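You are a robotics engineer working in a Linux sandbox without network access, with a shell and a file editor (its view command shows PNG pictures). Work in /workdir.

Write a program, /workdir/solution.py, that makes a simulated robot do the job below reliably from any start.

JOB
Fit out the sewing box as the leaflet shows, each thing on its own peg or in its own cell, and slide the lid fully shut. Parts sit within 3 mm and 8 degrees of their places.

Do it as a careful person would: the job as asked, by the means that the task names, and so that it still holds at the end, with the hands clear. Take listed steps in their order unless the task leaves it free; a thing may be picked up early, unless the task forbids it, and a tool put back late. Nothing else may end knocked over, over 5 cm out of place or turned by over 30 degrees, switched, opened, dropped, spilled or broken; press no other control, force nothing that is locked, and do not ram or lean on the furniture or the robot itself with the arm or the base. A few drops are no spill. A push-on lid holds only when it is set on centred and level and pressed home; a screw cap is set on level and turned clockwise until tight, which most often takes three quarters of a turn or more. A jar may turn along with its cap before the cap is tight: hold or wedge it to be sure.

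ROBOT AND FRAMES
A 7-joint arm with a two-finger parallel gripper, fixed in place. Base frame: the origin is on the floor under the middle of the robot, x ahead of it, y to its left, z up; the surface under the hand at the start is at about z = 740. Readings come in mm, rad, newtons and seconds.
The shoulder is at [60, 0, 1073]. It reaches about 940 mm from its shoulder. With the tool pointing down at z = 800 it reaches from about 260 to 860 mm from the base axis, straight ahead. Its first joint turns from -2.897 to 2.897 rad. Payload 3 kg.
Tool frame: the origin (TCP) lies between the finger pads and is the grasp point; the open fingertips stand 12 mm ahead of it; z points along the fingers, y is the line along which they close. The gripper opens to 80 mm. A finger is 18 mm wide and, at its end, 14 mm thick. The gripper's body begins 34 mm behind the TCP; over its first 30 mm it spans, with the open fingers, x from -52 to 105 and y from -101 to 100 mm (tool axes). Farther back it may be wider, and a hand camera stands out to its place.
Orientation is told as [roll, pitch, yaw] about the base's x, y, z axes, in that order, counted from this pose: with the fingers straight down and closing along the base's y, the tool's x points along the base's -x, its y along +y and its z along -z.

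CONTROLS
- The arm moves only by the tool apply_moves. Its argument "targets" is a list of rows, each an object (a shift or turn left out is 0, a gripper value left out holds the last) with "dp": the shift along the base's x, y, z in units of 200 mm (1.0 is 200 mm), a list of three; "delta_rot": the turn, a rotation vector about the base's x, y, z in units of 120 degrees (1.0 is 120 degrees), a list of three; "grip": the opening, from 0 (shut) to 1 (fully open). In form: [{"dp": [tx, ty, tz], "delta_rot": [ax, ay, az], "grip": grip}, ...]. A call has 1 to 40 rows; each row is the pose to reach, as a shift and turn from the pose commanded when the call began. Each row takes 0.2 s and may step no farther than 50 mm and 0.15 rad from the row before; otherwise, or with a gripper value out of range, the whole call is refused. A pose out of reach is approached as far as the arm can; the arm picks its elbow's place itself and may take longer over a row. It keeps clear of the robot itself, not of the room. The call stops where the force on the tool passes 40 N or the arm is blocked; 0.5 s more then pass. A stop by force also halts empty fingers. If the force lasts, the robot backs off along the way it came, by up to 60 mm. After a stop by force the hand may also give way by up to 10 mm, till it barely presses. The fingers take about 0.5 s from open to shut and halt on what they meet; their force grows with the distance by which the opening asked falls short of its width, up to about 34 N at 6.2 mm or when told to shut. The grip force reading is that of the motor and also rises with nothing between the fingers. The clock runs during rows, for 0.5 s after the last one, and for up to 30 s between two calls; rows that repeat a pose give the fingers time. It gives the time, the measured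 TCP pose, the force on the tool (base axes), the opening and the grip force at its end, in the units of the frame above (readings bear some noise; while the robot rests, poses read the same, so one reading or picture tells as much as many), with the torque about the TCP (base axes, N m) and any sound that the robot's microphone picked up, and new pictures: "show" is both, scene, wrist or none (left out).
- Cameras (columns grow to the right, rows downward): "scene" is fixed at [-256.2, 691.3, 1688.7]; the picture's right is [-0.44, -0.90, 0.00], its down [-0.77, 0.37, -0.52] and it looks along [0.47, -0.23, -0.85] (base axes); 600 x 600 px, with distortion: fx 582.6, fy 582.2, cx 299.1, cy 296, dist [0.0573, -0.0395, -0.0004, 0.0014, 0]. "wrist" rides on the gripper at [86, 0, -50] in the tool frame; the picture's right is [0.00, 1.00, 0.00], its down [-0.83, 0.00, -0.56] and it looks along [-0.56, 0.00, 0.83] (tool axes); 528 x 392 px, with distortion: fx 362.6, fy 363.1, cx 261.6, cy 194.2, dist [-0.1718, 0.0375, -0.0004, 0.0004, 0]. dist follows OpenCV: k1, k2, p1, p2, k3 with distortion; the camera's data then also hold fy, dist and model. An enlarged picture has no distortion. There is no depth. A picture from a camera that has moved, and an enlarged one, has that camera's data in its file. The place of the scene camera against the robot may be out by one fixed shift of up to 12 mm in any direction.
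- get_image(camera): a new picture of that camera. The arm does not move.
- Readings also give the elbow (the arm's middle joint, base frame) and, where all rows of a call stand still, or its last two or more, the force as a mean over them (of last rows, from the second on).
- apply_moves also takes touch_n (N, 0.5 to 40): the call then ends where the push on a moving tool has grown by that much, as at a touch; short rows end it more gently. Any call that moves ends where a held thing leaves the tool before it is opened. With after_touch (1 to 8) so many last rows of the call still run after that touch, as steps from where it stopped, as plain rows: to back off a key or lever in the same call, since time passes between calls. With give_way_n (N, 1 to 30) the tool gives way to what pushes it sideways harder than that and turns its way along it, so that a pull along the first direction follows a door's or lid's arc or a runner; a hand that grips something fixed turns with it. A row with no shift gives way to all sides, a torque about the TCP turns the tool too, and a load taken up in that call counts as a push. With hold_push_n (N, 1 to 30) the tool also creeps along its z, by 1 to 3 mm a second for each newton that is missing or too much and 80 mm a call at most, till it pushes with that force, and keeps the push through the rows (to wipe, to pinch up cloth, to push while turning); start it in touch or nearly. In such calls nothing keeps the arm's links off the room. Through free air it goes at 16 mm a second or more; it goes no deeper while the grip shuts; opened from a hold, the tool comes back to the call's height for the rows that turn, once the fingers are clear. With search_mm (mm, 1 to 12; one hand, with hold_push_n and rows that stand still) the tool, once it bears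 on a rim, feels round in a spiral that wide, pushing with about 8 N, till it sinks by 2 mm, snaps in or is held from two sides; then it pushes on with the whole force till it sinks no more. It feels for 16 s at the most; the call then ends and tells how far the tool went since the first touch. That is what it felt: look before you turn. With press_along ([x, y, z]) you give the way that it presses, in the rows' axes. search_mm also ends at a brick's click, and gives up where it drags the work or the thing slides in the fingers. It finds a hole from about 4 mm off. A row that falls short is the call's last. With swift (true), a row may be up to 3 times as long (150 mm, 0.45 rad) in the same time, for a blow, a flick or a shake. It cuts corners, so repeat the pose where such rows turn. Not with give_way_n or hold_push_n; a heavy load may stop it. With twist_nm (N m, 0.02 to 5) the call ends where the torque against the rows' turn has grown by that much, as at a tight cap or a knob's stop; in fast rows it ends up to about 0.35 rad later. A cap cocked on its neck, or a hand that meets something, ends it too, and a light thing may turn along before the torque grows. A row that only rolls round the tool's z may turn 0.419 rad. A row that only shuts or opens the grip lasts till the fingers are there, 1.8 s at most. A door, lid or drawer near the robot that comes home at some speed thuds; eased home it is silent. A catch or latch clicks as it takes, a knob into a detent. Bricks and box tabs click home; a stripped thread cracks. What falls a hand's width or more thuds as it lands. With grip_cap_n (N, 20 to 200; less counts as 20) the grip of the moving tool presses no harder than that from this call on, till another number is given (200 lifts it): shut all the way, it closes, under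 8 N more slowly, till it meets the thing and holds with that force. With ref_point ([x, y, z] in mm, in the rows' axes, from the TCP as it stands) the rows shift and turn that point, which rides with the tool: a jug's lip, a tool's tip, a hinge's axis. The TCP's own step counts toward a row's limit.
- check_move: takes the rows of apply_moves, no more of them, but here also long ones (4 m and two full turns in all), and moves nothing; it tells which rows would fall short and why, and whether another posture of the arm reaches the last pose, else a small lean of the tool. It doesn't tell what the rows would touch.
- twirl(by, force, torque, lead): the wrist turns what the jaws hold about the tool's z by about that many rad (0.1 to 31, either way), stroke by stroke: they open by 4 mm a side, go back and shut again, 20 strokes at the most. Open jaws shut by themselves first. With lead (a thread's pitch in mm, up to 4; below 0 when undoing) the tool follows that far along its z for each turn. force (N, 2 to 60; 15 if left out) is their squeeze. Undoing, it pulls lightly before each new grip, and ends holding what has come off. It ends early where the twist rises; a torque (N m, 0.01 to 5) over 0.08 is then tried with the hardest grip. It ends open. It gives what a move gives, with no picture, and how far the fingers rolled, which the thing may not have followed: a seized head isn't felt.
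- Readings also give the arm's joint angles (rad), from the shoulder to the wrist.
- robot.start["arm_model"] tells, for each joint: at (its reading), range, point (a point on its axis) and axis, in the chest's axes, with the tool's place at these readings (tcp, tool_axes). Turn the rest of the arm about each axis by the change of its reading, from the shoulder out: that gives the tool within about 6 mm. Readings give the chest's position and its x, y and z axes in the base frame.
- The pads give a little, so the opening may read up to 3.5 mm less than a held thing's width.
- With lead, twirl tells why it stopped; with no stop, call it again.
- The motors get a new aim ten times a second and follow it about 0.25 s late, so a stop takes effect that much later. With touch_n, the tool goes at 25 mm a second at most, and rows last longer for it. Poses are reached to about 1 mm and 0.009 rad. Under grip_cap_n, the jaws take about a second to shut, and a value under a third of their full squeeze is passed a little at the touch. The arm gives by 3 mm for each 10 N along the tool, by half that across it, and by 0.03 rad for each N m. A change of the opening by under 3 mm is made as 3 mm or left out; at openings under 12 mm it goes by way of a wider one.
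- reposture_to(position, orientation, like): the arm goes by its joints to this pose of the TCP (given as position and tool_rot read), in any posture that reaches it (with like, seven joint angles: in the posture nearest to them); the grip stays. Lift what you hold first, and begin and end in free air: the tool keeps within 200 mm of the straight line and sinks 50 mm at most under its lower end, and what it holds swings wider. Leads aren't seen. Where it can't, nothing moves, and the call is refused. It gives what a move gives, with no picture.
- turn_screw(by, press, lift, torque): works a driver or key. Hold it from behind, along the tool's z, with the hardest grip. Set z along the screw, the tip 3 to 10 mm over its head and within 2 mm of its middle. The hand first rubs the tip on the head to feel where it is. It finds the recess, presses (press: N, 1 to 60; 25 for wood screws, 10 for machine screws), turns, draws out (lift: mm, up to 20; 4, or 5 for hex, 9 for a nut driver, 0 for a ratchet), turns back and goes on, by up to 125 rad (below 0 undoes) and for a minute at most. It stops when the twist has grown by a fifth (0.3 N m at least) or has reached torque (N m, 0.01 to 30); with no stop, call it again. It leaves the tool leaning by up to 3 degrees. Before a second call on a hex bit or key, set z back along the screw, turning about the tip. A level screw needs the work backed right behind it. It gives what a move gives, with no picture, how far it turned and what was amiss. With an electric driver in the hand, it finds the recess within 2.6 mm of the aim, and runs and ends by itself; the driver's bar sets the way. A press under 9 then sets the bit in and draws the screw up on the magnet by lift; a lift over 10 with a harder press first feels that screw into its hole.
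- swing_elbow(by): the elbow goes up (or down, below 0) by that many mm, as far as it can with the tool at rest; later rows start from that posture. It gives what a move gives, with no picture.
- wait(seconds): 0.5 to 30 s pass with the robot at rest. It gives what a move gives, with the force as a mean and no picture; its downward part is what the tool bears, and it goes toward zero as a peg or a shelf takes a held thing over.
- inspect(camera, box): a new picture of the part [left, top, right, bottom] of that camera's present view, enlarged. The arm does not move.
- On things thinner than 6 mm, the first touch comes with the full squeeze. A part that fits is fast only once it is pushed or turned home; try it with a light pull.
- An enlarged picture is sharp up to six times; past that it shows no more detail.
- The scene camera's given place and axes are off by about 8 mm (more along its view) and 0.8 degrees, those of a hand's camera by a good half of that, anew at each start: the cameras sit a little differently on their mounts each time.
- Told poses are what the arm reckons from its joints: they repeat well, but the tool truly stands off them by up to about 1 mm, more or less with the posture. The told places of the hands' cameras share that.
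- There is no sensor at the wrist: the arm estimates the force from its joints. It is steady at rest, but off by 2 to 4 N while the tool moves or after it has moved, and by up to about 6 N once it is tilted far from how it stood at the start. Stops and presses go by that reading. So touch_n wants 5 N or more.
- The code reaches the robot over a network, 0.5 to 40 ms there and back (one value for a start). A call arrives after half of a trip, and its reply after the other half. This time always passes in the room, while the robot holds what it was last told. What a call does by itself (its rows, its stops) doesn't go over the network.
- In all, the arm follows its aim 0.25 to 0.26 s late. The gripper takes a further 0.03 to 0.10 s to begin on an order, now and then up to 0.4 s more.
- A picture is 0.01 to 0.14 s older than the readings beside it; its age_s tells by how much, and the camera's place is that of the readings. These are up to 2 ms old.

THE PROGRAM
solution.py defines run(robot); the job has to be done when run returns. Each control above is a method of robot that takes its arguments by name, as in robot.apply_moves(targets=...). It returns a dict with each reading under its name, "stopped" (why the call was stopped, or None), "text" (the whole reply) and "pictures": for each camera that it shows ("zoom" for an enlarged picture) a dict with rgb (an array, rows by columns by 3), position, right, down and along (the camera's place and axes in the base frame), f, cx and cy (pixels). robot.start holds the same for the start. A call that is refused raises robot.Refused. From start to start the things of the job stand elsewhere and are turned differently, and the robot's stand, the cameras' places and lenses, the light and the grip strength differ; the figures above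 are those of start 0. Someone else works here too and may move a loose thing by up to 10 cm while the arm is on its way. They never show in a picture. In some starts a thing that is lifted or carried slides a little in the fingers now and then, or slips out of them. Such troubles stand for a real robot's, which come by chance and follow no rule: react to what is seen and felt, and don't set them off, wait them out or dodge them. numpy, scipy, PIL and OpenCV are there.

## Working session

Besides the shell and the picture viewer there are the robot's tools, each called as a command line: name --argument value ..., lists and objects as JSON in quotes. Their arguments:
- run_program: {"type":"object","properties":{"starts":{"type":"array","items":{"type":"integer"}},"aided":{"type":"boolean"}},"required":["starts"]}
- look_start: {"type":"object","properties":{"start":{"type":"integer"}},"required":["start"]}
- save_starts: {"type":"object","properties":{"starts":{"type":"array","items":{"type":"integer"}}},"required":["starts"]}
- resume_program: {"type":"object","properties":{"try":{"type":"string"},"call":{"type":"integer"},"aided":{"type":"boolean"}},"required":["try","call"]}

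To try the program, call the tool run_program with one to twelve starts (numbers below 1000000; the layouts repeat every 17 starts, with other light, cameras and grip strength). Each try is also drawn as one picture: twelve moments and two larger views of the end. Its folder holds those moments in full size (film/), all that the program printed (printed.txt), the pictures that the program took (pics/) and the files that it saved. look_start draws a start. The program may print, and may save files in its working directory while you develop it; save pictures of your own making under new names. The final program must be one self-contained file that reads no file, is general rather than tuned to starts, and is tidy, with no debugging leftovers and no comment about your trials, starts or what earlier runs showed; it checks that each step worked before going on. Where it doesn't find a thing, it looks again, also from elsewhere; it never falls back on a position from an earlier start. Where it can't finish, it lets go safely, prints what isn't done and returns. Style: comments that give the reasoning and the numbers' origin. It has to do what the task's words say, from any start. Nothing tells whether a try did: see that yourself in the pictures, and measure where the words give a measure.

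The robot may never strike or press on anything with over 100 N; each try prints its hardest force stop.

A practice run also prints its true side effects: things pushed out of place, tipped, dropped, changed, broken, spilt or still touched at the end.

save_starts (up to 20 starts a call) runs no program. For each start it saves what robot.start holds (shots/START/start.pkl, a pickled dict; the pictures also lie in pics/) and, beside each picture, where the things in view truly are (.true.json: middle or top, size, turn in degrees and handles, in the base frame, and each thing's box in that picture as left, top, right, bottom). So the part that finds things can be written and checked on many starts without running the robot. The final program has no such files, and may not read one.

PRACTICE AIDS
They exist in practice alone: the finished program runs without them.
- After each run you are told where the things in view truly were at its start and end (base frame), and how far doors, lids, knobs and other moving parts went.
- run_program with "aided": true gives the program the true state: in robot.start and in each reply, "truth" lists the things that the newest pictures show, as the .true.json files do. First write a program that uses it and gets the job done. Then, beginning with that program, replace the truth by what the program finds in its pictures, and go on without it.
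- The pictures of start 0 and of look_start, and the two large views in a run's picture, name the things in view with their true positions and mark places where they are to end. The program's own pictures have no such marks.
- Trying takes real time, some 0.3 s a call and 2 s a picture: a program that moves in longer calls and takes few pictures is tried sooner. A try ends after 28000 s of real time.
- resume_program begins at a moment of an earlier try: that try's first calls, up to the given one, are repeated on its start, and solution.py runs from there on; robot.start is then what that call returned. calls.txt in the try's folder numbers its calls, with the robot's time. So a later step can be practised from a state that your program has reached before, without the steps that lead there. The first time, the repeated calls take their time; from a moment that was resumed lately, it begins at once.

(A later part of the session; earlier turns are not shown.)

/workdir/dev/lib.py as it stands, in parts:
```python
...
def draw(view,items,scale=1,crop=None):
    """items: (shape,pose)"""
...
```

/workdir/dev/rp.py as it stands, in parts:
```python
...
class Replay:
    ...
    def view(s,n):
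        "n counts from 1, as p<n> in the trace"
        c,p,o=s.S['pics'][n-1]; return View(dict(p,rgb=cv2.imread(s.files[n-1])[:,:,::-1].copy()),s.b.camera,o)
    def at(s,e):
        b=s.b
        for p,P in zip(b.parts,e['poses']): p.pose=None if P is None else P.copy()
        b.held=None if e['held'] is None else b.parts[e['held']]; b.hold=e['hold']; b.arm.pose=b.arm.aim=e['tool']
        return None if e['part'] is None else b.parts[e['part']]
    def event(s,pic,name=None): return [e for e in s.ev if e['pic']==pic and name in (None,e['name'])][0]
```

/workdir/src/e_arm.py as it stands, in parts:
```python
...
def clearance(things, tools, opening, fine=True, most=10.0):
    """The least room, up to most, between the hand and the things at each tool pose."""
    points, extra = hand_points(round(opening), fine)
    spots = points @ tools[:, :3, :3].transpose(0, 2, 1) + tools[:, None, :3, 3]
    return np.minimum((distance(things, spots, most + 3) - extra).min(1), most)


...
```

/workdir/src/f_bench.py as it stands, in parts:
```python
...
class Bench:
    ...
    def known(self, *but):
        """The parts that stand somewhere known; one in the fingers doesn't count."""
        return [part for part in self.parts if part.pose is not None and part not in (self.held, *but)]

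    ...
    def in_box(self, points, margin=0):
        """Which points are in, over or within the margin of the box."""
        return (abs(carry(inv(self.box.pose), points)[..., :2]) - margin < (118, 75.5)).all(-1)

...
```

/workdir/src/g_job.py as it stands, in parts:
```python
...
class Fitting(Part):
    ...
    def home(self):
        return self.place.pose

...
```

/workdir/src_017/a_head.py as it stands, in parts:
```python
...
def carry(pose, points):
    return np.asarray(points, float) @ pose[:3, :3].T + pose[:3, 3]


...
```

run_program --starts '[35,37,38,43,46,47,48,49,50]' --aided true

```text
start 35: the program ran to its end; ended at 878 s after 446 calls; force stops 0; side effects: none; picture: runs/019_start35/film.png
truly, at the start (base frame, mm): walnut sewing box middle [390.0, 460.0, 778.0], turned -45.0 degrees; long divider middle [152.0, 644.0, 772.0], turned 45.0 degrees; short divider middle [186.0, 610.0, 772.0], turned 45.0 degrees; short divider middle [221.0, 575.0, 772.0], turned 45.0 degrees; pink silk reel middle [667.0, 254.0, 766.0], turned -7.0 degrees; orange silk reel middle [661.0, 353.0, 752.0], turned 123.0 degrees; green silk reel middle [796.0, 370.0, 757.0], turned -94.0 degrees; purple silk reel middle [503.0, 504.0, 757.0], turned -151.0 degrees; brass thimble middle [518.0, 311.0, 759.0], turned 33.0 degrees; bobbin block middle [146.0, 499.0, 763.0], turned 142.0 degrees; cream bobbin middle [327.0, 182.0, 755.0], turned -158.0 degrees; cream bobbin middle [235.0, 214.0, 746.0], turned -59.0 degrees; cream bobbin middle [454.0, 198.0, 755.0], turned 127.0 degrees; cream bobbin middle [447.0, 18.0, 755.0], turned -136.0 degrees; red pincushion middle [22.0, 598.0, 767.0], turned -75.0 degrees; round tape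 measure middle [471.0, 132.0, 758.0], turned 53.0 degrees
truly, at the end (base frame, mm): walnut sewing box middle [387.0, 463.0, 778.0], turned -45.0 degrees; long divider middle [395.0, 472.0, 771.0], turned -45.0 degrees; short divider middle [341.0, 469.0, 771.0], turned 46.0 degrees; short divider middle [394.0, 417.0, 771.0], turned 46.0 degrees; pink silk reel middle [358.0, 552.0, 771.0], turned 113.0 degrees; orange silk reel middle [388.0, 523.0, 771.0], turned 35.0 degrees; green silk reel middle [417.0, 493.0, 771.0], turned -139.0 degrees; purple silk reel middle [447.0, 463.0, 771.0], turned -136.0 degrees; brass thimble middle [477.0, 434.0, 780.0], turned -86.0 degrees; bobbin block middle [366.0, 442.0, 768.0], turned -45.0 degrees; cream bobbin middle [391.0, 444.0, 778.0], turned -69.0 degrees; cream bobbin middle [364.0, 418.0, 778.0], turned -134.0 degrees; cream bobbin middle [368.0, 466.0, 778.0], turned 67.0 degrees; cream bobbin middle [342.0, 439.0, 778.0], turned 158.0 degrees; red pincushion middle [314.0, 496.0, 772.0], turned 20.0 degrees; round tape measure middle [420.0, 390.0, 763.0], turned -45.0 degrees
Done: all parts are in place and the lid is shut.

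start 37: the program ran to its end; ended at 955 s after 452 calls; force stops 1, the hardest at 40 N; side effects: none; picture: runs/019_start37/film.png
truly, at the start (base frame, mm): walnut sewing box middle [460.0, 531.0, 778.0], turned -45.0 degrees; long divider middle [223.0, 715.0, 772.0], turned 45.0 degrees; short divider middle [257.0, 681.0, 772.0], turned 45.0 degrees; short divider middle [292.0, 646.0, 772.0], turned 45.0 degrees; pink silk reel middle [588.0, 574.0, 757.0], turned 151.0 degrees; orange silk reel middle [720.0, 455.0, 757.0], turned -47.0 degrees; green silk reel middle [787.0, 360.0, 757.0], turned -32.0 degrees; purple silk reel middle [551.0, 620.0, 752.0], turned -37.0 degrees; brass thimble middle [703.0, 373.0, 759.0], turned -127.0 degrees; bobbin block middle [171.0, 512.0, 763.0], turned 73.0 degrees; cream bobbin middle [483.0, 250.0, 755.0], turned 127.0 degrees; cream bobbin middle [550.0, 356.0, 755.0], turned -53.0 degrees; cream bobbin middle [503.0, 302.0, 755.0], turned 71.0 degrees; cream bobbin middle [439.0, 227.0, 755.0], turned -16.0 degrees; red pincushion middle [116.0, 752.0, 758.0], turned -29.0 degrees; round tape measure middle [573.0, 160.0, 758.0], turned 164.0 degrees
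truly, at the end (base frame, mm): walnut sewing box middle [461.0, 531.0, 778.0], turned -45.0 degrees; long divider middle [470.0, 540.0, 771.0], turned -45.0 degrees; short divider middle [468.0, 485.0, 771.0], turned 45.0 degrees; short divider middle [416.0, 538.0, 771.0], turned 45.0 degrees; pink silk reel middle [432.0, 621.0, 771.0], turned -163.0 degrees; orange silk reel middle [461.0, 592.0, 771.0], turned -16.0 degrees; green silk reel middle [491.0, 562.0, 771.0], turned -3.0 degrees; purple silk reel middle [521.0, 532.0, 771.0], turned 54.0 degrees; brass thimble middle [550.0, 502.0, 780.0], turned -158.0 degrees; bobbin block middle [440.0, 512.0, 768.0], turned -46.0 degrees; cream bobbin middle [443.0, 536.0, 778.0], turned 52.0 degrees; cream bobbin middle [438.0, 487.0, 778.0], turned -126.0 degrees; cream bobbin middle [416.0, 510.0, 778.0], turned -36.0 degrees; cream bobbin middle [465.0, 514.0, 778.0], turned 45.0 degrees; red pincushion middle [389.0, 564.0, 772.0], turned -4.0 degrees; round tape measure middle [494.0, 458.0, 763.0], turned -44.0 degrees
Done: all parts are in place and the lid is shut.

start 38: the program ran to its end; ended at 967 s after 468 calls; force stops 0; side effects: none; picture: runs/019_start38/film.png
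truly, at the start (base frame, mm): walnut sewing box middle [460.0, 460.0, 778.0], turned -45.0 degrees; long divider middle [223.0, 644.0, 772.0], turned 45.0 degrees; short divider middle [257.0, 610.0, 772.0], turned 45.0 degrees; short divider middle [292.0, 575.0, 772.0], turned 45.0 degrees; pink silk reel middle [586.0, 340.0, 766.0], turned 42.0 degrees; orange silk reel middle [666.0, 410.0, 757.0], turned -121.0 degrees; green silk reel middle [757.0, 330.0, 757.0], turned -98.0 degrees; purple silk reel middle [834.0, 349.0, 757.0], turned 65.0 degrees; brass thimble middle [750.0, 271.0, 759.0], turned -30.0 degrees; bobbin block middle [201.0, 486.0, 763.0], turned -92.0 degrees; cream bobbin middle [503.0, 289.0, 755.0], turned -111.0 degrees; cream bobbin middle [421.0, 170.0, 755.0], turned -162.0 degrees; cream bobbin middle [564.0, 103.0, 755.0], turned -159.0 degrees; cream bobbin middle [503.0, 19.0, 749.0], turned -51.0 degrees; red pincushion middle [84.0, 668.0, 758.0], turned -58.0 degrees; round tape measure middle [512.0, 137.0, 758.0], turned -109.0 degrees
truly, at the end (base frame, mm): walnut sewing box middle [458.0, 462.0, 778.0], turned -45.0 degrees; long divider middle [467.0, 471.0, 771.0], turned -45.0 degrees; short divider middle [413.0, 468.0, 771.0], turned 45.0 degrees; short divider middle [465.0, 417.0, 771.0], turned 45.0 degrees; pink silk reel middle [429.0, 552.0, 771.0], turned 162.0 degrees; orange silk reel middle [458.0, 522.0, 771.0], turned -61.0 degrees; green silk reel middle [488.0, 492.0, 771.0], turned -67.0 degrees; purple silk reel middle [519.0, 462.0, 771.0], turned 94.0 degrees; brass thimble middle [548.0, 433.0, 780.0], turned -15.0 degrees; bobbin block middle [438.0, 441.0, 768.0], turned 135.0 degrees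; cream bobbin middle [414.0, 439.0, 778.0], turned -157.0 degrees; cream bobbin middle [462.0, 444.0, 778.0], turned -86.0 degrees; cream bobbin middle [441.0, 466.0, 778.0], turned -24.0 degrees; cream bobbin middle [435.0, 417.0, 778.0], turned 129.0 degrees; red pincushion middle [384.0, 495.0, 772.0], turned 117.0 degrees; round tape measure middle [492.0, 390.0, 763.0], turned -44.0 degrees
Done: all parts are in place and the lid is shut.

start 43: the program ran to its end; ended at 829 s after 426 calls; force stops 0; side effects: none; picture: runs/019_start43/film.png
truly, at the start (base frame, mm): walnut sewing box middle [460.0, 531.0, 778.0], turned -45.0 degrees; long divider middle [157.0, 780.0, 757.0], turned -123.0 degrees; short divider middle [257.0, 681.0, 772.0], turned 45.0 degrees; short divider middle [292.0, 646.0, 772.0], turned 45.0 degrees; pink silk reel middle [754.0, 344.0, 766.0], turned 14.0 degrees; orange silk reel middle [561.0, 368.0, 766.0], turned -146.0 degrees; green silk reel middle [780.0, 412.0, 757.0], turned -48.0 degrees; purple silk reel middle [731.0, 439.0, 757.0], turned 109.0 degrees; brass thimble middle [612.0, 419.0, 759.0], turned -15.0 degrees; bobbin block middle [220.0, 535.0, 763.0], turned -29.0 degrees; cream bobbin middle [462.0, 240.0, 755.0], turned -38.0 degrees; cream bobbin middle [429.0, 162.0, 746.0], turned 28.0 degrees; cream bobbin middle [536.0, 331.0, 755.0], turned 81.0 degrees; cream bobbin middle [530.0, 75.0, 746.0], turned 162.0 degrees; red pincushion middle [-3.0, 688.0, 758.0], turned -54.0 degrees; round tape measure middle [384.0, 227.0, 758.0], turned 133.0 degrees
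truly, at the end (base frame, mm): walnut sewing box middle [460.0, 531.0, 778.0], turned -45.0 degrees; long divider middle [469.0, 540.0, 771.0], turned -45.0 degrees; short divider middle [467.0, 485.0, 771.0], turned 46.0 degrees; short divider middle [415.0, 537.0, 771.0], turned 45.0 degrees; pink silk reel middle [431.0, 621.0, 771.0], turned 29.0 degrees; orange silk reel middle [461.0, 591.0, 771.0], turned 125.0 degrees; green silk reel middle [491.0, 561.0, 771.0], turned -3.0 degrees; purple silk reel middle [520.0, 532.0, 771.0], turned 139.0 degrees; brass thimble middle [551.0, 503.0, 780.0], turned -135.0 degrees; bobbin block middle [441.0, 512.0, 768.0], turned -46.0 degrees; cream bobbin middle [466.0, 514.0, 778.0], turned 34.0 degrees; cream bobbin middle [439.0, 487.0, 778.0], turned -150.0 degrees; cream bobbin middle [445.0, 536.0, 778.0], turned -159.0 degrees; cream bobbin middle [417.0, 510.0, 778.0], turned 85.0 degrees; red pincushion middle [389.0, 564.0, 772.0], turned -79.0 degrees; round tape measure middle [495.0, 459.0, 763.0], turned -44.0 degrees
Done: all parts are in place and the lid is shut.

start 46: the program ran to its end; ended at 900 s after 453 calls; force stops 0; side effects: none; picture: runs/019_start46/film.png
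truly, at the start (base frame, mm): walnut sewing box middle [496.0, 496.0, 778.0], turned -45.0 degrees; long divider middle [228.0, 758.0, 764.0], turned 177.0 degrees; short divider middle [292.0, 646.0, 772.0], turned 45.0 degrees; short divider middle [327.0, 610.0, 772.0], turned 45.0 degrees; pink silk reel middle [636.0, 333.0, 766.0], turned 134.0 degrees; orange silk reel middle [671.0, 436.0, 766.0], turned -87.0 degrees; green silk reel middle [587.0, 380.0, 766.0], turned -47.0 degrees; purple silk reel middle [787.0, 429.0, 757.0], turned -81.0 degrees; brass thimble middle [834.0, 271.0, 750.0], turned 111.0 degrees; bobbin block middle [257.0, 541.0, 763.0], turned -47.0 degrees; cream bobbin middle [593.0, 124.0, 755.0], turned 151.0 degrees; cream bobbin middle [513.0, 303.0, 755.0], turned -3.0 degrees; cream bobbin middle [486.0, 172.0, 755.0], turned 88.0 degrees; cream bobbin middle [476.0, 252.0, 755.0], turned -19.0 degrees; red pincushion middle [131.0, 651.0, 765.0], turned 167.0 degrees; round tape measure middle [525.0, 99.0, 758.0], turned -126.0 degrees
truly, at the end (base frame, mm): walnut sewing box middle [495.0, 496.0, 778.0], turned -45.0 degrees; long divider middle [504.0, 505.0, 771.0], turned -45.0 degrees; short divider middle [449.0, 502.0, 771.0], turned 45.0 degrees; short divider middle [502.0, 450.0, 771.0], turned 45.0 degrees; pink silk reel middle [466.0, 586.0, 771.0], turned -151.0 degrees; orange silk reel middle [496.0, 556.0, 771.0], turned -131.0 degrees; green silk reel middle [525.0, 527.0, 771.0], turned -177.0 degrees; purple silk reel middle [555.0, 497.0, 771.0], turned -81.0 degrees; brass thimble middle [585.0, 467.0, 780.0], turned 99.0 degrees; bobbin block middle [477.0, 476.0, 768.0], turned 136.0 degrees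; cream bobbin middle [501.0, 479.0, 778.0], turned -117.0 degrees; cream bobbin middle [453.0, 473.0, 778.0], turned -91.0 degrees; cream bobbin middle [479.0, 501.0, 778.0], turned 72.0 degrees; cream bobbin middle [475.0, 452.0, 778.0], turned -109.0 degrees; red pincushion middle [423.0, 530.0, 772.0], turned -139.0 degrees; round tape measure middle [528.0, 424.0, 763.0], turned -44.0 degrees
Done: all parts are in place and the lid is shut.

start 47: the program ran to its end; ended at 895 s after 440 calls; force stops 0; side effects: none; picture: runs/019_start47/film.png
truly, at the start (base frame, mm): walnut sewing box middle [460.0, 531.0, 778.0], turned -45.0 degrees; long divider middle [222.0, 756.0, 766.0], turned 25.0 degrees; short divider middle [257.0, 681.0, 772.0], turned 45.0 degrees; short divider middle [292.0, 646.0, 772.0], turned 45.0 degrees; pink silk reel middle [615.0, 427.0, 766.0], turned 89.0 degrees; orange silk reel middle [756.0, 329.0, 766.0], turned 73.0 degrees; green silk reel middle [772.0, 476.0, 757.0], turned 152.0 degrees; purple silk reel middle [633.0, 550.0, 757.0], turned -106.0 degrees; brass thimble middle [807.0, 390.0, 750.0], turned 121.0 degrees; bobbin block middle [192.0, 571.0, 763.0], turned 88.0 degrees; cream bobbin middle [555.0, 155.0, 755.0], turned -81.0 degrees; cream bobbin middle [366.0, 219.0, 746.0], turned 15.0 degrees; cream bobbin middle [447.0, 144.0, 749.0], turned -41.0 degrees; cream bobbin middle [515.0, 297.0, 755.0], turned 112.0 degrees; red pincushion middle [35.0, 606.0, 767.0], turned 134.0 degrees; round tape measure middle [489.0, 218.0, 758.0], turned -8.0 degrees
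truly, at the end (base frame, mm): walnut sewing box middle [460.0, 531.0, 778.0], turned -45.0 degrees; long divider middle [469.0, 541.0, 771.0], turned -45.0 degrees; short divider middle [467.0, 486.0, 771.0], turned 45.0 degrees; short divider middle [414.0, 538.0, 771.0], turned 45.0 degrees; pink silk reel middle [431.0, 621.0, 771.0], turned -166.0 degrees; orange silk reel middle [461.0, 592.0, 771.0], turned 133.0 degrees; green silk reel middle [490.0, 561.0, 771.0], turned 138.0 degrees; purple silk reel middle [520.0, 532.0, 771.0], turned -90.0 degrees; brass thimble middle [550.0, 503.0, 780.0], turned 120.0 degrees; bobbin block middle [441.0, 512.0, 768.0], turned -45.0 degrees; cream bobbin middle [465.0, 515.0, 778.0], turned -9.0 degrees; cream bobbin middle [417.0, 510.0, 778.0], turned 31.0 degrees; cream bobbin middle [439.0, 488.0, 778.0], turned 20.0 degrees; cream bobbin middle [444.0, 537.0, 778.0], turned -125.0 degrees; red pincushion middle [387.0, 565.0, 772.0], turned -21.0 degrees; round tape measure middle [493.0, 459.0, 763.0], turned -44.0 degrees
Done: all parts are in place and the lid is shut.

start 48: the program ran to its end; ended at 1459 s after 717 calls; force stops 0; side effects: none; picture: runs/019_start48/film.png
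truly, at the start (base frame, mm): walnut sewing box middle [425.0, 566.0, 778.0], turned -45.0 degrees; long divider middle [152.0, 788.0, 766.0], turned -171.0 degrees; short divider middle [221.0, 716.0, 772.0], turned 45.0 degrees; short divider middle [257.0, 681.0, 772.0], turned 45.0 degrees; pink silk reel middle [521.0, 429.0, 766.0], turned -116.0 degrees; orange silk reel middle [758.0, 410.0, 752.0], turned -45.0 degrees; green silk reel middle [676.0, 404.0, 766.0], turned -144.0 degrees; purple silk reel middle [469.0, 679.0, 757.0], turned 30.0 degrees; brass thimble middle [622.0, 549.0, 750.0], turned -72.0 degrees; bobbin block middle [203.0, 598.0, 763.0], turned -93.0 degrees; cream bobbin middle [435.0, 257.0, 755.0], turned -123.0 degrees; cream bobbin middle [361.0, 298.0, 755.0], turned 70.0 degrees; cream bobbin middle [445.0, 373.0, 755.0], turned -13.0 degrees; cream bobbin middle [379.0, 259.0, 755.0], turned -100.0 degrees; red pincushion middle [-19.0, 653.0, 763.0], turned -52.0 degrees; round tape measure middle [497.0, 117.0, 755.0], turned -166.0 degrees
truly, at the end (base frame, mm): walnut sewing box middle [425.0, 567.0, 778.0], turned -45.0 degrees; long divider middle [434.0, 576.0, 771.0], turned -45.0 degrees; short divider middle [431.0, 522.0, 771.0], turned -135.0 degrees; short divider middle [380.0, 574.0, 771.0], turned 45.0 degrees; pink silk reel middle [396.0, 657.0, 771.0], turned -42.0 degrees; orange silk reel middle [426.0, 627.0, 771.0], turned 123.0 degrees; green silk reel middle [455.0, 598.0, 771.0], turned -174.0 degrees; purple silk reel middle [485.0, 568.0, 771.0], turned 45.0 degrees; brass thimble middle [514.0, 539.0, 780.0], turned -72.0 degrees; bobbin block middle [408.0, 547.0, 768.0], turned 135.0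 degrees; cream bobbin middle [383.0, 545.0, 778.0], turned 74.0 degrees; cream bobbin middle [410.0, 571.0, 789.0], turned 23.0 degrees; cream bobbin middle [432.0, 550.0, 778.0], turned -72.0 degrees; cream bobbin middle [410.0, 572.0, 778.0], turned -138.0 degrees; red pincushion middle [352.0, 601.0, 772.0], turned -17.0 degrees; round tape measure middle [458.0, 495.0, 763.0], turned -44.0 degrees
Not done: the bobbin block is not seen in its place; the bobbin is not seen in its place; the lid is not shut

start 49: the program ran to its end; ended at 874 s after 441 calls; force stops 0; side effects: none; picture: runs/019_start49/film.png
truly, at the start (base frame, mm): walnut sewing box middle [651.0, 50.0, 778.0], turned -90.0 degrees; long divider middle [690.0, 333.0, 766.0], turned 92.0 degrees; short divider middle [613.0, 300.0, 772.0], turned 0.0 degrees; short divider middle [613.0, 250.0, 772.0], turned 0.0 degrees; pink silk reel middle [712.0, -107.0, 766.0], turned 49.0 degrees; orange silk reel middle [774.0, -33.0, 757.0], turned -168.0 degrees; green silk reel middle [776.0, -153.0, 757.0], turned -105.0 degrees; purple silk reel middle [850.0, -238.0, 757.0], turned 136.0 degrees; brass thimble middle [735.0, -233.0, 759.0], turned 36.0 degrees; bobbin block middle [410.0, 244.0, 763.0], turned -47.0 degrees; cream bobbin middle [462.0, -241.0, 755.0], turned 95.0 degrees; cream bobbin middle [499.0, -199.0, 755.0], turned 17.0 degrees; cream bobbin middle [426.0, -216.0, 755.0], turned -80.0 degrees; cream bobbin middle [458.0, -295.0, 755.0], turned -132.0 degrees; red pincushion middle [472.0, 330.0, 767.0], turned 7.0 degrees; round tape measure middle [380.0, -321.0, 755.0], turned -57.0 degrees
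truly, at the end (base frame, mm): walnut sewing box middle [652.0, 69.0, 778.0], turned -90.0 degrees; long divider middle [665.0, 69.0, 771.0], turned -90.0 degrees; short divider middle [625.0, 106.0, 771.0], turned 0.0 degrees; short divider middle [625.0, 32.0, 771.0], turned 0.0 degrees; pink silk reel middle [696.0, 153.0, 771.0], turned 153.0 degrees; orange silk reel middle [695.0, 111.0, 771.0], turned -153.0 degrees; green silk reel middle [695.0, 68.0, 771.0], turned -93.0 degrees; purple silk reel middle [694.0, 26.0, 771.0], turned 122.0 degrees; brass thimble middle [694.0, -16.0, 780.0], turned 66.0 degrees; bobbin block middle [626.0, 68.0, 768.0], turned -90.0 degrees; cream bobbin middle [607.0, 53.0, 778.0], turned 174.0 degrees; cream bobbin middle [644.0, 84.0, 778.0], turned -14.0 degrees; cream bobbin middle [645.0, 53.0, 778.0], turned 146.0 degrees; cream bobbin middle [607.0, 84.0, 778.0], turned -28.0 degrees; red pincushion middle [625.0, 144.0, 772.0], turned 157.0 degrees; round tape measure middle [625.0, -8.0, 763.0], turned -90.0 degrees
Done: all parts are in place and the lid is shut.

start 50: the program ran to its end; ended at 839 s after 405 calls; force stops 0; side effects: none; picture: runs/019_start50/film.png
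truly, at the start (base frame, mm): walnut sewing box middle [528.0, 588.0, 778.0], turned -59.0 degrees; long divider middle [258.0, 750.0, 772.0], turned 45.0 degrees; short divider middle [292.0, 716.0, 772.0], turned 45.0 degrees; short divider middle [327.0, 681.0, 772.0], turned 45.0 degrees; pink silk reel middle [718.0, 521.0, 757.0], turned 114.0 degrees; orange silk reel middle [762.0, 476.0, 752.0], turned -45.0 degrees; green silk reel middle [642.0, 468.0, 766.0], turned -168.0 degrees; purple silk reel middle [788.0, 451.0, 752.0], turned 138.0 degrees; brass thimble middle [798.0, 365.0, 759.0], turned -85.0 degrees; bobbin block middle [245.0, 568.0, 763.0], turned 153.0 degrees; cream bobbin middle [466.0, 271.0, 755.0], turned -33.0 degrees; cream bobbin middle [561.0, 233.0, 755.0], turned 166.0 degrees; cream bobbin middle [415.0, 242.0, 749.0], turned 129.0 degrees; cream bobbin middle [503.0, 288.0, 755.0], turned -38.0 degrees; red pincushion middle [87.0, 801.0, 758.0], turned 142.0 degrees; round tape measure middle [588.0, 144.0, 757.0], turned -166.0 degrees
truly, at the end (base frame, mm): walnut sewing box middle [527.0, 588.0, 778.0], turned -59.0 degrees; long divider middle [538.0, 595.0, 771.0], turned -59.0 degrees; short divider middle [484.0, 605.0, 771.0], turned 31.0 degrees; short divider middle [524.0, 542.0, 771.0], turned 31.0 degrees; pink silk reel middle [521.0, 682.0, 771.0], turned 143.0 degrees; orange silk reel middle [762.0, 476.0, 752.0], turned -45.0 degrees; green silk reel middle [564.0, 610.0, 771.0], turned 118.0 degrees; purple silk reel middle [788.0, 451.0, 752.0], turned 138.0 degrees; brass thimble middle [607.0, 540.0, 780.0], turned 13.0 degrees; bobbin block middle [504.0, 574.0, 768.0], turned 122.0 degrees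; cream bobbin middle [528.0, 571.0, 778.0], turned 53.0 degrees; cream bobbin middle [479.0, 577.0, 778.0], turned 138.0 degrees; cream bobbin middle [495.0, 551.0, 778.0], turned 143.0 degrees; cream bobbin middle [512.0, 597.0, 778.0], turned -69.0 degrees; red pincushion middle [464.0, 638.0, 772.0], turned -146.0 degrees; round tape measure middle [543.0, 510.0, 763.0], turned -58.0 degrees
Not done: the orange reel is not seen in its place; the purple reel is not seen in its place; the lid is not shut
```

```bash
cd /workdir && grep -h -E "POSTURE|watch|STOP.*reach|blocked" runs/019_*/trace.txt | cut -c1-170 | head -50; python3 dev/sm.py 019_start48 | cut -c1-190 | head -70
```

```text
[822s p131]    POSTURE swing_elbow [ -9.  33.  34. 116. -29.  39.  -1.] [-34.  54.  64. 113. -61.  56.  16.] [601.4, 247.3, 843.7] None
[822s p132]   watch [0.0] marks 2305 2430 force [0.9, 1.2, -0.6]
[831s p133]   watch [0.0] marks 2430 2212 force [0.9, -1.6, -0.7]
[835s p134]   watch [0.0] marks 2430 1929 force [0.8, -1.4, 0.6]
[885s p136]   watch [0.0] marks 2213 2196 force [-0.2, -0.2, -2.7]
[894s p137]   watch [0.0] marks 2196 2188 force [0.5, 0.3, -0.5]
[898s p138]   watch [0.0] marks 2196 2029 force [0.7, -1.0, -0.8]
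[897s p137]    POSTURE swing_elbow [ 10.  37.  13. 101. -12.  43. -16.] [-25.  57.  58.  98. -56.  59.   8.] [672.1, 248.0, 842.8] None
[897s p138]   watch [0.0] marks 2257 2335 force [1.4, 2.6, -2.1]
[906s p139]   watch [0.0] marks 2335 2117 force [0.6, 0.9, -1.3]
[909s p140]   watch [0.0] marks 2335 1884 force [0.8, 0.0, -1.7]
[776s p127]   watch [0.0] marks 1855 2349 force [-2.2, -0.5, 0.1]
[785s p128]   watch [0.0] marks 2349 2262 force [-0.8, -1.1, -0.5]
[789s p129]   watch [0.0] marks 2349 2033 force [1.3, -1.8, 0.0]
[841s p135]   watch [0.0] marks 688 2079 force [-1.0, 2.3, -2.5]
[850s p136]   watch [0.0] marks 2079 1979 force [-0.1, 1.6, -2.2]
[854s p137]   watch [0.0] marks 2079 1804 force [-1.0, -0.5, -2.3]
[828s p129]   watch [0.0] marks 2250 2309 force [-0.2, 0.4, -1.0]
[837s p130]   watch [0.0] marks 2309 2204 force [-0.4, -1.3, -1.9]
[843s p131]   watch [0.0] marks 2309 2019 force [-0.2, -0.3, -3.1]
[763s p122]   watch [0.0] marks 2521 2426 force [-0.5, 0.6, -1.0]
[771s p123]   watch [15.0] marks 2426 2522 force [0.7, -4.0, -0.4]
[811s p133]   watch [0.0] marks 2474 2422 force [-0.8, -0.1, -2.4]
[820s p134]   watch [0.0] marks 2422 2432 force [0.0, -0.4, -1.2]
[824s p135]   watch [0.0] marks 2422 2330 force [-0.4, -1.2, 0.4]
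== 019_start48
[73s p16] locate tape measure find0.55 find0.71 find0.73 find0.68 find0.80,0.77,0.76 fit0.67 [368.8 -267. 6.] tilt 18 yaw -93 | e [1.1 -0.1 -0.5] tilt 18 yaw -166.0
   ok: lon 63/53 0.8, sho 51/39 0.7, sho 55/38 0.5, pin 66/57 0.4
[264s p42] locate orange reel fit0.71 [347.3 125.5 3.2] tilt 90 yaw 135 | e [1.9 0.4 0.5] tilt 90 yaw -45.0
[264s p42] plan False cost 23.1 grip 8.3 w 25.9 rooms [2.4 10.] (tilt 23 spin -32 r 796) (tilt 53 spin -74 r 550)
[280s p44] hold 0.73 moved [0.8 -0. 0.4] turned [-0.2 -0.2 -0.6] w 24.6 | e [0.5 0.4 0.8] tilt 165 yaw -134.0
[284s p44] let go  [328.2 -176.2 -2.6] force [-0.2, -0.6, 4.0] q [-3 20 97]
[292s p46] locate orange reel fit0.49 find0.77 [289.5 -128.7 17.] tilt 0 yaw -0 | e [1.2 0.7 -0.2] tilt 180 yaw -134.0
[292s p46] plan True cost 3.0 grip 0.4 w 25.9 rooms [10. 8.] (tilt 0 spin 0 r 551) (tilt 0 spin -75 r 727)
[304s p47] STOP stopped in row 12: the held thing left the tool; the commanded pose is now the measured one [454.9, 534.0, 856.3] [-0.4, -0.4, -0.9] 0.0 []
[304s p47] DROPPED  [86.6 -45.5 65.5] force [-0.4, -0.4, -0.9] q [2 -2 44]
   ok: ora 68/68 0.4, gre 66/69 0.5, pur 77/67 0.2, thi 61/39 0.7, bob 56/37 2.2
[494s p81] locate bobbin fit0.73 [185.9 -250. 6.5] tilt 0 yaw -0 | e [1.1 0.2 -0.4] tilt 0 yaw -100.0
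[494s p81] plan True cost 11.2 grip 4.9 w 20.2 rooms [6.1 2.3] (tilt 15 spin 51 r 412) (tilt 15 spin -12 r 667)
[500s p82] grasp False opening 32.7
   ok: bob 78/58 0.5, tap 68/75 0.4
[616s p107] locate pincushion fit0.44 find0.46 [-374.2 -253.8 13.3] tilt 0 yaw 0 | e [1.2 0.1 -2.] tilt 15 yaw -52.0
[616s p107] plan True cost 19.4 grip 2.8 w 49.6 rooms [8.1 1.8] (tilt 7 spin -2 r 657) (tilt 7 spin 66 r 669)
[632s p109] hold 0.58 moved [-0.7 0.3 2.5] turned [-0.6 14.5 0.2] w 48.5 | e [1.7 1. 0.9] tilt 15 yaw -18.0
[638s p109] let go  [-0.2 0.1 19.] force [0.6, -0.1, 0.0] q [18 8 52]
[646s p111] seat pincushion fit0.54 find0.54 s0.52 HOME err 0.7 mm 0.1 deg [0.1 -0.1 -0.7] | e [1.6 1. -0.3] tilt 0 yaw -17.0
[685s p116] seat bobbin block fit0.40 find0.40,0.20 s0.40 HOME err 2.7 mm 1.2 deg [2.6 0.3 -0.4] | e [1.2 0.7 0.3] tilt 0 yaw 136.0
[696s p118] locate bobbin block fit0.34 find0.34,0.20 HOME err 3.0 mm 1.0 deg [2.9 0.4 -0.5] | e [1.2 0.8 0.6] tilt 0 yaw 136.0
[696s p118] plan True cost inf grip 3.3 w 36.2 rooms [-2.5 0.] (tilt 30 spin 124 r 673) (tilt 30 spin -58 r 624)
[709s p120] locate bobbin fit0.66 [-13.1 -8.4 29.5] tilt 0 yaw -44 | e [1.6 0.7 0.] tilt 0 yaw -137.0
[709s p120] make_room False
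[718s p122] locate bobbin fit0.64 [-13.1 -8.5 29.5] tilt 0 yaw -44 | e [1.5 0.5 0.] tilt 0 yaw -137.0
[718s p122] plan True cost inf grip 4.9 w 20.2 rooms [-3.7 0.] (tilt 45 spin -148 r 672) (tilt 45 spin 35 r 625)
[735s p124] locate bobbin block fit0.32 find0.32,0.21 HOME err 2.5 mm 1.1 deg [2.4 0.5 -0.6] | e [1.5 0.9 0.4] tilt 0 yaw 136.0
[735s p124] make_room False
   ok: bob 80/55 1.1, bob 77/60 1.0
[834s p138] locate bobbin fit0.78 [146.2 -234.8 5.9] tilt 0 yaw 0 | e [1.5 0.4 -0.5] tilt 0 yaw 70.0
[834s p138] plan True cost 14.1 grip 4.9 w 20.2 rooms [5.9 1.5] (tilt 15 spin 46 r 425) (tilt 15 spin -12 r 668)
[853s p140] hold 0.40 moved [-0.1 0.2 0.8] turned [-0.2 -0.8 0.] w 17.9 | e [0.8 1. 0.] tilt 0 yaw 25.0
[859s p140] let go  [0.3 -0.3 12.1] force [1.3, 0.6, 1.5] q [-1 22 22]
[869s p142] seat bobbin s0.00 NOT err 0.7 mm 0.0 deg [0.6 -0.4 0.] | e [1.2 1.9 -1.5] tilt 0 yaw -137.0
[877s p144] locate bobbin fit0.00 find0.44 [-11.5 -6.6 40.3] tilt 0 yaw -0 | e [1.5 0.9 -0.] tilt 0 yaw 24.0
[877s p144] plan True cost 17.6 grip 4.9 w 20.2 rooms [2.9 1.3] (tilt 15 spin -13 r 669) (tilt 15 spin -13 r 668)
[898s p146] hold 0.45 moved [-0. 0. -0.4] turned [-0.1 -0.4 0.] w 17.9 | e [0.5 0.6 0.4] tilt 1 yaw 25.0
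[903s p146] let go  [-0. -0.5 12.] force [0.0, 2.0, 4.5] q [6 13 21]
[914s p148] seat bobbin s0.00 NOT err 0.2 mm 0.0 deg [0. 0.2 0.1] | e [0.3 0.2 -1.1] tilt 0 yaw -137.0
[922s p150] locate bobbin fit0.29 find0.52 [-12.6 -8. 40.4] tilt 0 yaw 0 | e [2. 0.2 0.] tilt 0 yaw 25.0
[922s p150] plan True cost 16.4 grip 4.9 w 20.2 rooms [3.4 1.3] (tilt 15 spin -13 r 668) (tilt 15 spin -13 r 668)
[944s p152] hold 0.45 moved [-0.1 0. -0.3] turned [-0. 0.1 0.] w 17.9 | e [0.7 0.4 -0.6] tilt 1 yaw 25.0
[951s p153] hold 0.50 moved [-0. 0. -0.] turned [-0. -0.2 0.] w 17.9 | e [1.1 1.4 -0.] tilt 1 yaw 25.0
[958s p154] hold 0.52 moved [0. 0. -0.] turned [-0. 0.1 0.] w 17.9 | e [0.5 0.7 -0.5] tilt 2 yaw 25.0
[963s p154] STOP touch r16 [409.6, 569.1, 803.5] [0.4, -1.6, 1.8] 17.9 []
[964s p155] hold 0.49 moved [-0. 0. -0.] turned [-0. 0. 0.] w 17.9 | e [0.9 1.2 -0.4] tilt 1 yaw 25.0
[970s p155] STOP touch r16 [410.6, 566.5, 803.4] [0.2, -0.6, 2.0] 17.9 []
[971s p156] hold 0.45 moved [-0. 0. -0.] turned [0. -0. -0.] w 17.9 | e [0.8 1. -0.1] tilt 1 yaw 25.0
[978s p157] hold 0.49 moved [0. 0. 0.] turned [-0. -0.1 0.] w 17.9 | e [1.1 0.7 -0.2] tilt 1 yaw 25.0
[983s p157] let go  [1.2 0.3 12.5] force [0.2, -0.8, 4.9] q [8 10 20]
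[994s p159] seat bobbin s0.00 NOT err 0.9 mm 0.0 deg [0.7 -0.5 -0.] | e [0.5 1. -1.7] tilt 0 yaw -137.0
[1001s p161] locate bobbin fit0.00 find0.61 [-14.9 -8.2 40.7] tilt 3 yaw 0 | e [1.2 0.7 0.5] tilt 0 yaw 25.0
[1001s p161] plan True cost 18.2 grip 4.9 w 20.2 rooms [3.5 1.1] (tilt 18 spin -13 r 667) (tilt 15 spin -13 r 668)
[1023s p163] hold 0.48 moved [-0.1 -0.1 -0.7] turned [-0.1 1. 0.] w 17.9 | e [0.5 1.1 0.3] tilt 2 yaw 25.0
[1028s p163] STOP touch r16 [410.3, 569.2, 803.7] [-0.4, 0.8, 1.4] 17.9 []
[1029s p164] hold 0.41 moved [-0. 0. -0.] turned [-0.1 0.2 0.] w 17.9 | e [0.6 0.7 -0.9] tilt 1 yaw 25.0
[1036s p165] hold 0.52 moved [0. -0. 0.] turned [-0. -0. 0.] w 17.9 | e [1.3 0.8 -0.] tilt 1 yaw 25.0
[1043s p166] hold 0.49 moved [0. 0. -0.] turned [-0. -0. 0.] w 17.9 | e [0.8 0.3 -0.3] tilt 1 yaw 25.0
[1050s p167] hold 0.51 moved [-0. 0. -0.] turned [-0. 0. 0.] w 17.9 | e [0.8 0.4 -0.2] tilt 1 yaw 25.0
[1055s p167] STOP touch r16 [410.6, 568.2, 803.6] [0.5, -0.9, 1.2] 17.9 []
[1057s p168] hold 0.44 moved [-0. 0. -0.] turned [-0.1 0.1 0.] w 17.9 | e [0.3 1.2 -0.8] tilt 1 yaw 25.0
[1062s p168] let go  [0.6 0.3 12.2] force [-0.1, 0.6, 5.7] q [15 -2 18]
[1073s p170] seat bobbin s0.00 NOT err 0.5 mm 0.0 deg [0.4 -0.2 -0.1] | e [1.2 1.2 -1.5] tilt 0 yaw -138.0
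[1081s p172] locate bobbin fit0.27 find0.52 [-13.4 -7.9 40.7] tilt 3 yaw 0 | e [1.7 0.9 0.5] tilt 0 yaw 25.0
[1081s p172] plan True cost 17.0 grip 4.9 w 20.2 rooms [3.1 1.3] (tilt 17 spin -13 r 668) (tilt 15 spin -13 r 668)
[1105s p174] hold 0.43 moved [-0.1 -0.1 -0.4] turned [0.3 0.4 -0.1] w 17.9 | e [0.5 0.4 -0.6] tilt 2 yaw 24.0
[1110s p174] let go  [-0.1 -0.6 12.2] force [0.6, 0.3, 5.2] q [23 -15 20]
[1121s p176] seat bobbin s0.00 NOT err 0.4 mm 0.0 deg [0.2 -0.3 0.] | e [1.4 -0.2 -1.5] tilt 0 yaw -138.0
```

```bash
cd /workdir && for s in runs/019_start48 runs/019_start35 runs/019_start37 runs/019_start46 runs/019_start49 runs/019_start50; do grep -A7 -m1 "locate bobbin block" $s/trace.txt | grep -v "grasp" | head -5| cut -c1-175; done; grep -h "seat bobbin block" runs/01[79]_*/trace.txt | sed 's/.*err//' | cut -c1-40 | tr '\n' ';'
```

```text
[454s p75] locate bobbin block fit0.56 find0.56 [-178.4 -135.6   15.5] tilt 0 yaw 87 | est-true [1.  0.2 0.4] tilt 0 yaw -93.0
[454s p75]   plan final=True cost 10.9 grip 1.9 w 36.2 rooms [10.   5.4] (tilt 0 spin 54 r 612) (tilt 0 spin -57 r 667)
[470s p77]   hold 0.34 moved [ 0.4  0.1 -0.4] turned [-0.1 -1.1 -0.2] w 35.0 | est-true [1.4 0.8 0.2] tilt 0 yaw 136.0
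[475s p77]   let go off home [ 0.7  0.4 15.8] force [1.0, 0.7, -0.4] q [ 6 -6 42]
[484s p79] seat bobbin block fit0.37 find0.37,0.16 s0.37 HOME err 2.2 mm 1.2 deg [ 2.2  0.3 -0.4] | est-true [1.1 0.7 0.4] tilt 0 yaw 136.0
[424s p70] locate bobbin block fit0.61 [-198.9 -144.5   14.7] tilt 0 yaw 142 | est-true [ 0.5 -1.2 -0.1] tilt 0 yaw 142.0
[424s p70]   plan final=True cost 10.8 grip 1.9 w 36.2 rooms [10.   5.6] (tilt 0 spin 108 r 522) (tilt 0 spin -55 r 520)
[443s p72]   hold 0.32 moved [-0.1  0.5 -0.3] turned [-0.2 -0.8 -0.1] w 35.0 | est-true [ 0.5  0.  -0.8] tilt 0 yaw -44.0
[449s p72]   let go off home [-0.2  0.2 15.3] force [1.0, -0.4, 1.0] q [-11  12  25]
[458s p74] seat bobbin block fit0.38 find0.38,0.16 s0.38 HOME err 1.6 mm 0.2 deg [-0.  -1.5 -0.6] | est-true [-0.4 -0.9 -0.2] tilt 0 yaw -45.0
[465s p74] locate bobbin block fit0.54 find0.53 [-191.8 -218.9   15.5] tilt 0 yaw 73 | est-true [-0.1 -0.9 -0. ] tilt 0 yaw 73.0
[465s p74]   plan final=True cost 11.0 grip 1.9 w 36.2 rooms [10.   5.3] (tilt 0 spin 42 r 522) (tilt 0 spin -53 r 619)
[481s p76]   hold 0.26 moved [0.2 0.6 0.4] turned [-0.2 -0.9  0. ] w 35.1 | est-true [ 0.9  0.6 -0.8] tilt 0 yaw -45.0
[493s p76]   let go off home [-0.4  0.3 15.8] force [-0.2, 0.5, -0.8] q [ 10 -10  36]
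[502s p78] seat bobbin block fit0.37 find0.37,0.17 s0.37 HOME err 1.7 mm 1.1 deg [-1.3 -1.1 -0.4] | est-true [-0.3 -1.1  0.1] tilt 0 yaw -46.0
[496s p82] locate bobbin block fit0.53 find0.53 [-201.6 -135.8   15.1] tilt 0 yaw 133 | est-true [-0.9 -1.2  0.3] tilt 0 yaw -47.0
[496s p82]   plan final=True cost 11.0 grip 1.9 w 36.2 rooms [10.   5.3] (tilt 0 spin 109 r 591) (tilt 0 spin -49 r 612)
[516s p84]   hold 0.26 moved [ 0.2  0.2 -0.4] turned [ 0.1  0.1 -0.1] w 35.0 | est-true [ 0.3 -0.3 -0.3] tilt 0 yaw 135.0
[522s p84]   let go off home [-0.2 -0.1 15.6] force [0.2, 2.1, -1.3] q [ 7 -6 33]
[531s p86] seat bobbin block fit0.35 find0.35 s0.35 HOME err 0.8 mm 0.9 deg [ 0.5  0.5 -0.4] | est-true [-0.7 -1.  -0.1] tilt 0 yaw 136.0
[378s p64] locate bobbin block fit0.61 [-192.6 -241.9   14.5] tilt 0 yaw 134 | est-true [ 0.2 -0.8 -0.9] tilt 0 yaw -47.0
[378s p64]   plan final=True cost 10.9 grip 1.9 w 36.2 rooms [10.   5.5] (tilt 0 spin -37 r 445) (tilt 0 spin -50 r 586)
[393s p66]   hold 0.34 moved [ 0.   0.1 -0.4] turned [ 0.  -0.8 -0. ] w 35.3 | est-true [ 0.3 -0.2 -1.6] tilt 0 yaw -90.0
[399s p66]   let go off home [ 0.3 -0.  16.3] force [0.2, -0.4, 1.5] q [-16  16  33]
[408s p68] seat bobbin block fit0.45 find0.45 s0.45 HOME err 1.3 mm 0.3 deg [ 0.1  1.2 -0.5] | est-true [ 0.4 -0.4 -0.7] tilt 0 yaw -90.0
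[428s p74] locate bobbin block fit0.54 find0.54 [-129.5 -251.2   14.9] tilt 0 yaw 153 | est-true [-0.1 -1.2 -0.4] tilt 0 yaw 153.0
[428s p74]   plan final=True cost 11.0 grip 1.9 w 36.2 rooms [10.   5.3] (tilt 0 spin -54 r 577) (tilt 0 spin -66 r 707)
[444s p76]   hold 0.25 moved [0.7 0.6 0.9] turned [ 0.  -2.4 -0. ] w 35.4 | est-true [ 0.1 -0.6  0.2] tilt 0 yaw 122.0
[449s p76]   let go off home [ 0.  -0.2 16.8] force [1.2, -0.7, -1.2] q [ 3 -2 49]
[459s p78] seat bobbin block fit0.28 find0.28,0.18 s0.28 HOME err 0.6 mm 0.4 deg [-0.3  0.3 -0.4] | est-true [-0.7 -0.8 -0.2] tilt 0 yaw 122.0
 1.7 mm 0.3 deg [-0.3 -1.7 -0.4] | est-t; 1.7 mm 4.6 deg [ 1.4  0.8 -0.5] | est-t; 0.6 mm 1.5 deg [-0.1  0.5 -0.2] | est-t; 1.4 mm 1.2 deg [ 0.3 -1.3 -0.4] | est-t; 1.3 mm 1.4 deg [ 1.2 -0.4 -0.3] | est-t; 0.8 mm 1.3 deg [ 0.3 -0.5 -0.5] | est-t; 0.6 mm 2.0 deg [ 0.3 -0.1 -0.5] | est-t; 1.3 mm 0.9 deg [-0.3  1.1 -0.6] | est-t; 0.5 mm 0.3 deg [-0.2 -0.4 -0.3] | est-t; 1.4 mm 0.1 deg [ 0.1 -1.2 -0.6] | est-t; 0.5 mm 0.3 deg [ 0.4 -0.  -0.2] | est-t; 1.6 mm 0.2 deg [-0.  -1.5 -0.6] | est-t; 1.7 mm 1.1 deg [-1.3 -1.1 -0.4] | est-t; 1.0 mm 0.1 deg [ 0.1 -0.9 -0.3] | est-t; 0.5 mm 1.3 deg [-0.1  0.4 -0.3] | est-t; 0.8 mm 0.9 deg [ 0.5  0.5 -0.4] | est-t; 0.9 mm 0.4 deg [-0.1  0.4 -0.8] | est-t; 2.2 mm 1.2 deg [ 2.2  0.3 -0.4] | est-t; 2.7 mm 1.2 deg [ 2.6  0.3 -0.4] | est-t; 1.3 mm 0.3 deg [ 0.1  1.2 -0.5] | est-t; 0.6 mm 0.4 deg [-0.3  0.3 -0.4] | est-t;
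```

```bash
cd /workdir && python3 dev/sm.py 019_start50 | cut -c1-190 | head -30; python3 dev/sm.py 019_start37 | cut -c1-230 | grep -B6 -A6 "passed\|40 N" | head -30
```

```text
== 019_start50
[75s p16] locate divider holder find0.52 find0.65 find0.60 find0.61 find0.75,0.74,0.73 fit0.61 [-231.4 -135.1 9.4] tilt 0 yaw 135 
[82s p18] locate bobbin fit0.54 find0.54 [237.6 -276.1 0.8] tilt 90 yaw 129 | e [-0.6 -1.1 -0.3] tilt 90 yaw 129.0
   ok: lon 58/47 0.8, sho 52/38 0.6
[187s p32] locate short divider fit0.47 find0.47 [-183.3 -121.9 23.2] tilt 0 yaw 45 | e [0.1 -1.1 -1.1] tilt 0 yaw 45.0
[187s p32] plan True cost 0.0 grip 0.0 w 5 rooms [8. 10.] (tilt 0 spin -69 r 731) (tilt 0 spin -63 r 712)
[201s p34] hold 0.34 moved [-0.2 0. -0.2] turned [-0.2 -0.4 0.] w 4.5 | e [-0.4 -1.1 -2.] tilt 0 yaw 31.0
[215s p34] let go  [-0.1 0. -0.8] force [0.9, -0.6, 1.7] q [-5 6 45]
[223s p36] seat short divider fit0.40 find0.40,0.22,0.20 s0.37 HOME err 0.6 mm 0.0 deg [-0.1 -0.4 -0.4] | e [-1.4 -1. -0.8] tilt 0 yaw 31.0
   ok: pin 66/52 0.6
[278s p44] locate orange reel fit0.61 [217.9 141.8 3.6] tilt 90 yaw 135 | e [-0.8 -0.9 -0.9] tilt 90 yaw -45.0
[278s p44] plan True cost inf grip 4.9 w 25.9 rooms [0. 0.] (tilt 135 spin 145 r 869) (tilt 45 spin 9 r 800)
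[278s p44] plan False cost 21.1 grip 4.5 w 25.9 rooms [3.5 8.6] (tilt 23 spin -40 r 840) (tilt 53 spin -106 r 626)
[278s p44] drag False orange reel [-14.1 14.2 -0.]
[286s p46] locate purple reel fit0.59 find0.59 [253.1 151. 3.8] tilt 90 yaw 138 | e [-0.6 -1.1 -0.7] tilt 90 yaw 138.0
[286s p46] plan False cost 12.4 grip 1.5 w 25.9 rooms [5.6 7.4] (tilt 22 spin -34 r 844) (tilt 53 spin -106 r 626)
[286s p46] drag False purple reel [14.9 -13.3 0.]
[286s p46] make_room False
[293s p48] locate green reel fit0.61 [162.5 35.5 17.7] tilt 0 yaw 0 | e [-0.4 -1. -0.7] tilt 0 yaw -168.0
[293s p48] plan True cost 1.8 grip 0.0 w 25.9 rooms [10. 7.7] (tilt 7 spin 36 r 746) (tilt 7 spin -49 r 789)
[305s p50] hold 0.47 moved [-0.2 0.1 -2.3] turned [0.1 0. -0.] w 24.4 | e [-0.6 -1.5 -1.3] tilt 0 yaw 119.0
[311s p50] let go  [0.3 -0.2 -0.1] force [-0.8, -0.6, -0.9] q [-3 3 46]
[320s p52] seat green reel fit0.61 s0.61 HOME err 0.6 mm 0.1 deg [0.2 -0. -0.6] | e [-0.6 -0.5 -0.9] tilt 0 yaw 118.0
[330s p54] locate purple reel fit0.63 [253.2 150.9 3.8] tilt 90 yaw 138 | e [-0.7 -1.2 -0.6] tilt 90 yaw 138.0
[330s p54] plan True cost inf grip 4.9 w 25.9 rooms [0. 0.] (tilt 135 spin 151 r 876) (tilt 45 spin 14 r 774)
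[330s p54] plan False cost 21.2 grip 0.0 w 25.9 rooms [2.4 10.] (tilt 46 spin 150 r 850) (tilt 30 spin 14 r 620)
[330s p54] drag False purple reel [14.9 -13.3 0.]
[338s p56] locate orange reel fit0.63 [217.9 141.8 3.8] tilt 90 yaw 135 | e [-0.8 -0.9 -0.6] tilt 90 yaw -45.0
[338s p56] plan False cost 15.9 grip 5.3 w 25.9 rooms [5.9 10.] (tilt 22 spin -28 r 841) (tilt 53 spin -106 r 624)
[338s p56] drag False orange reel [-14.1 14.2 -0.]
[384s p60] let go  [242.8 -131.1 -2.3] force [-1.3, -1.5, 2.4] q [-21 -10 81]
   ok: pur 63/59 0.4, thi 57/34 0.9, bob 54/37 1.7, bob 65/60 0.6
[558s p86] locate bobbin fit0.66 [199.1 -230.4 6.1] tilt 0 yaw -0 | e [0.2 -1.1 -1.] tilt 0 yaw -16.0
[558s p86] plan True cost 11.3 grip 4.9 w 20.2 rooms [6.3 2.2] (tilt 15 spin 44 r 441) (tilt 15 spin 82 r 651)
[573s p88] hold 0.43 moved [-0.4 -0.4 1.5] turned [-0.1 -0.6 -0.] w 19.2 | e [0.3 -1.8 -0.5] tilt 1 yaw 44.0
[578s p88] let go  [0.1 0.2 10.4] force [0.5, 1.1, -0.8] q [-5 -23 25]
[579s p88] STOP stopped in row 1: the force on the tool passed its limit at 40 N (the readings are from after the stop); the c [460.8, 513.0, 800.1] [0.7, 1.0, 0.2] 29.4 []
[586s p90] seat bobbin fit0.57 find0.57 s0.55 HOME err 0.8 mm 0.1 deg [0. -0.4 0.7] | e [0. -0.8 -1.2] tilt 0 yaw 44.0
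[594s p92] locate bobbin fit0.66 [191.5 -132.3 6.5] tilt 0 yaw -0 | e [-0.1 -1.3 -0.6] tilt 0 yaw 71.0
[594s p92] plan True cost 16.9 grip 4.9 w 20.2 rooms [9. 1.5] (tilt 0 spin 26 r 535) (tilt 0 spin -71 r 620)
[602s p93] grasp False opening 33.9
[611s p97] locate bobbin fit0.00 find find0.54 fit0.67 [234.2 -76.8 6.3] tilt 0 yaw 0 | e [0.4 -1.2 -0.9] tilt 0 yaw 70.0
[611s p97] plan True cost 16.9 grip 4.9 w 20.2 rooms [8.8 1.5] (tilt 0 spin 59 r 599) (tilt 0 spin -71 r 620)
```

```bash
cd /workdir && grep -n -B3 -A2 "limit at 40" runs/019_start37/calls.txt | cut -c1-420; ls runs/019_start37 | head; cd dev; cat > y7.py <<'E'
from rp import *
R=Replay('019_start37'); e=R.event(88,'let'); part=R.at(e); b=R.b; T=e['tool']; B=inv(b.box.pose)
print('tcp',carry(B,T[:3,3]),'y',B[:3,:3]@T[:3,1],'z',B[:3,:3]@T[:3,2])
for o in (19.2,24.2,27,29.4,31): print(o,[(p.kind.name,round(float(clearance([p],T[None],o)[0]),1)) for p in b.known() if clearance([p],T[None],o)[0]<9])
v=R.view(88); v2=R.view(89)
cv2.imwrite('/workdir/v/a.png',np.hstack([draw(x,[(p.shape,p.pose) for p in b.known() if b.in_box(p.middle)],crop=(part.home[:3,3],60,700)) for x in (v,v2)]))
E
OMP_NUM_THREADS=1 python3 y7.py
```

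```text
calls.txt
film
film.png
pics
printed.txt
solution.py
trace.pkl
trace.txt
tcp [ 12.17 -11.61  51.22] y [ 0.7  -0.72 -0.01] z [ 0.19  0.19 -0.96]
19.2 [('long divider', 2.2), ('short divider', 2.0), ('bobbin block', 8.9), ('bobbin', 4.3)]
24.2 [('long divider', 1.6), ('short divider', 1.3), ('bobbin', 4.4)]
27 [('long divider', 1.1), ('short divider', 0.9), ('bobbin', 4.3)]
29.4 [('long divider', 1.1), ('short divider', 0.6), ('bobbin', 4.4)]
31 [('long divider', 0.6), ('short divider', 0.6), ('bobbin', 4.3)]
```

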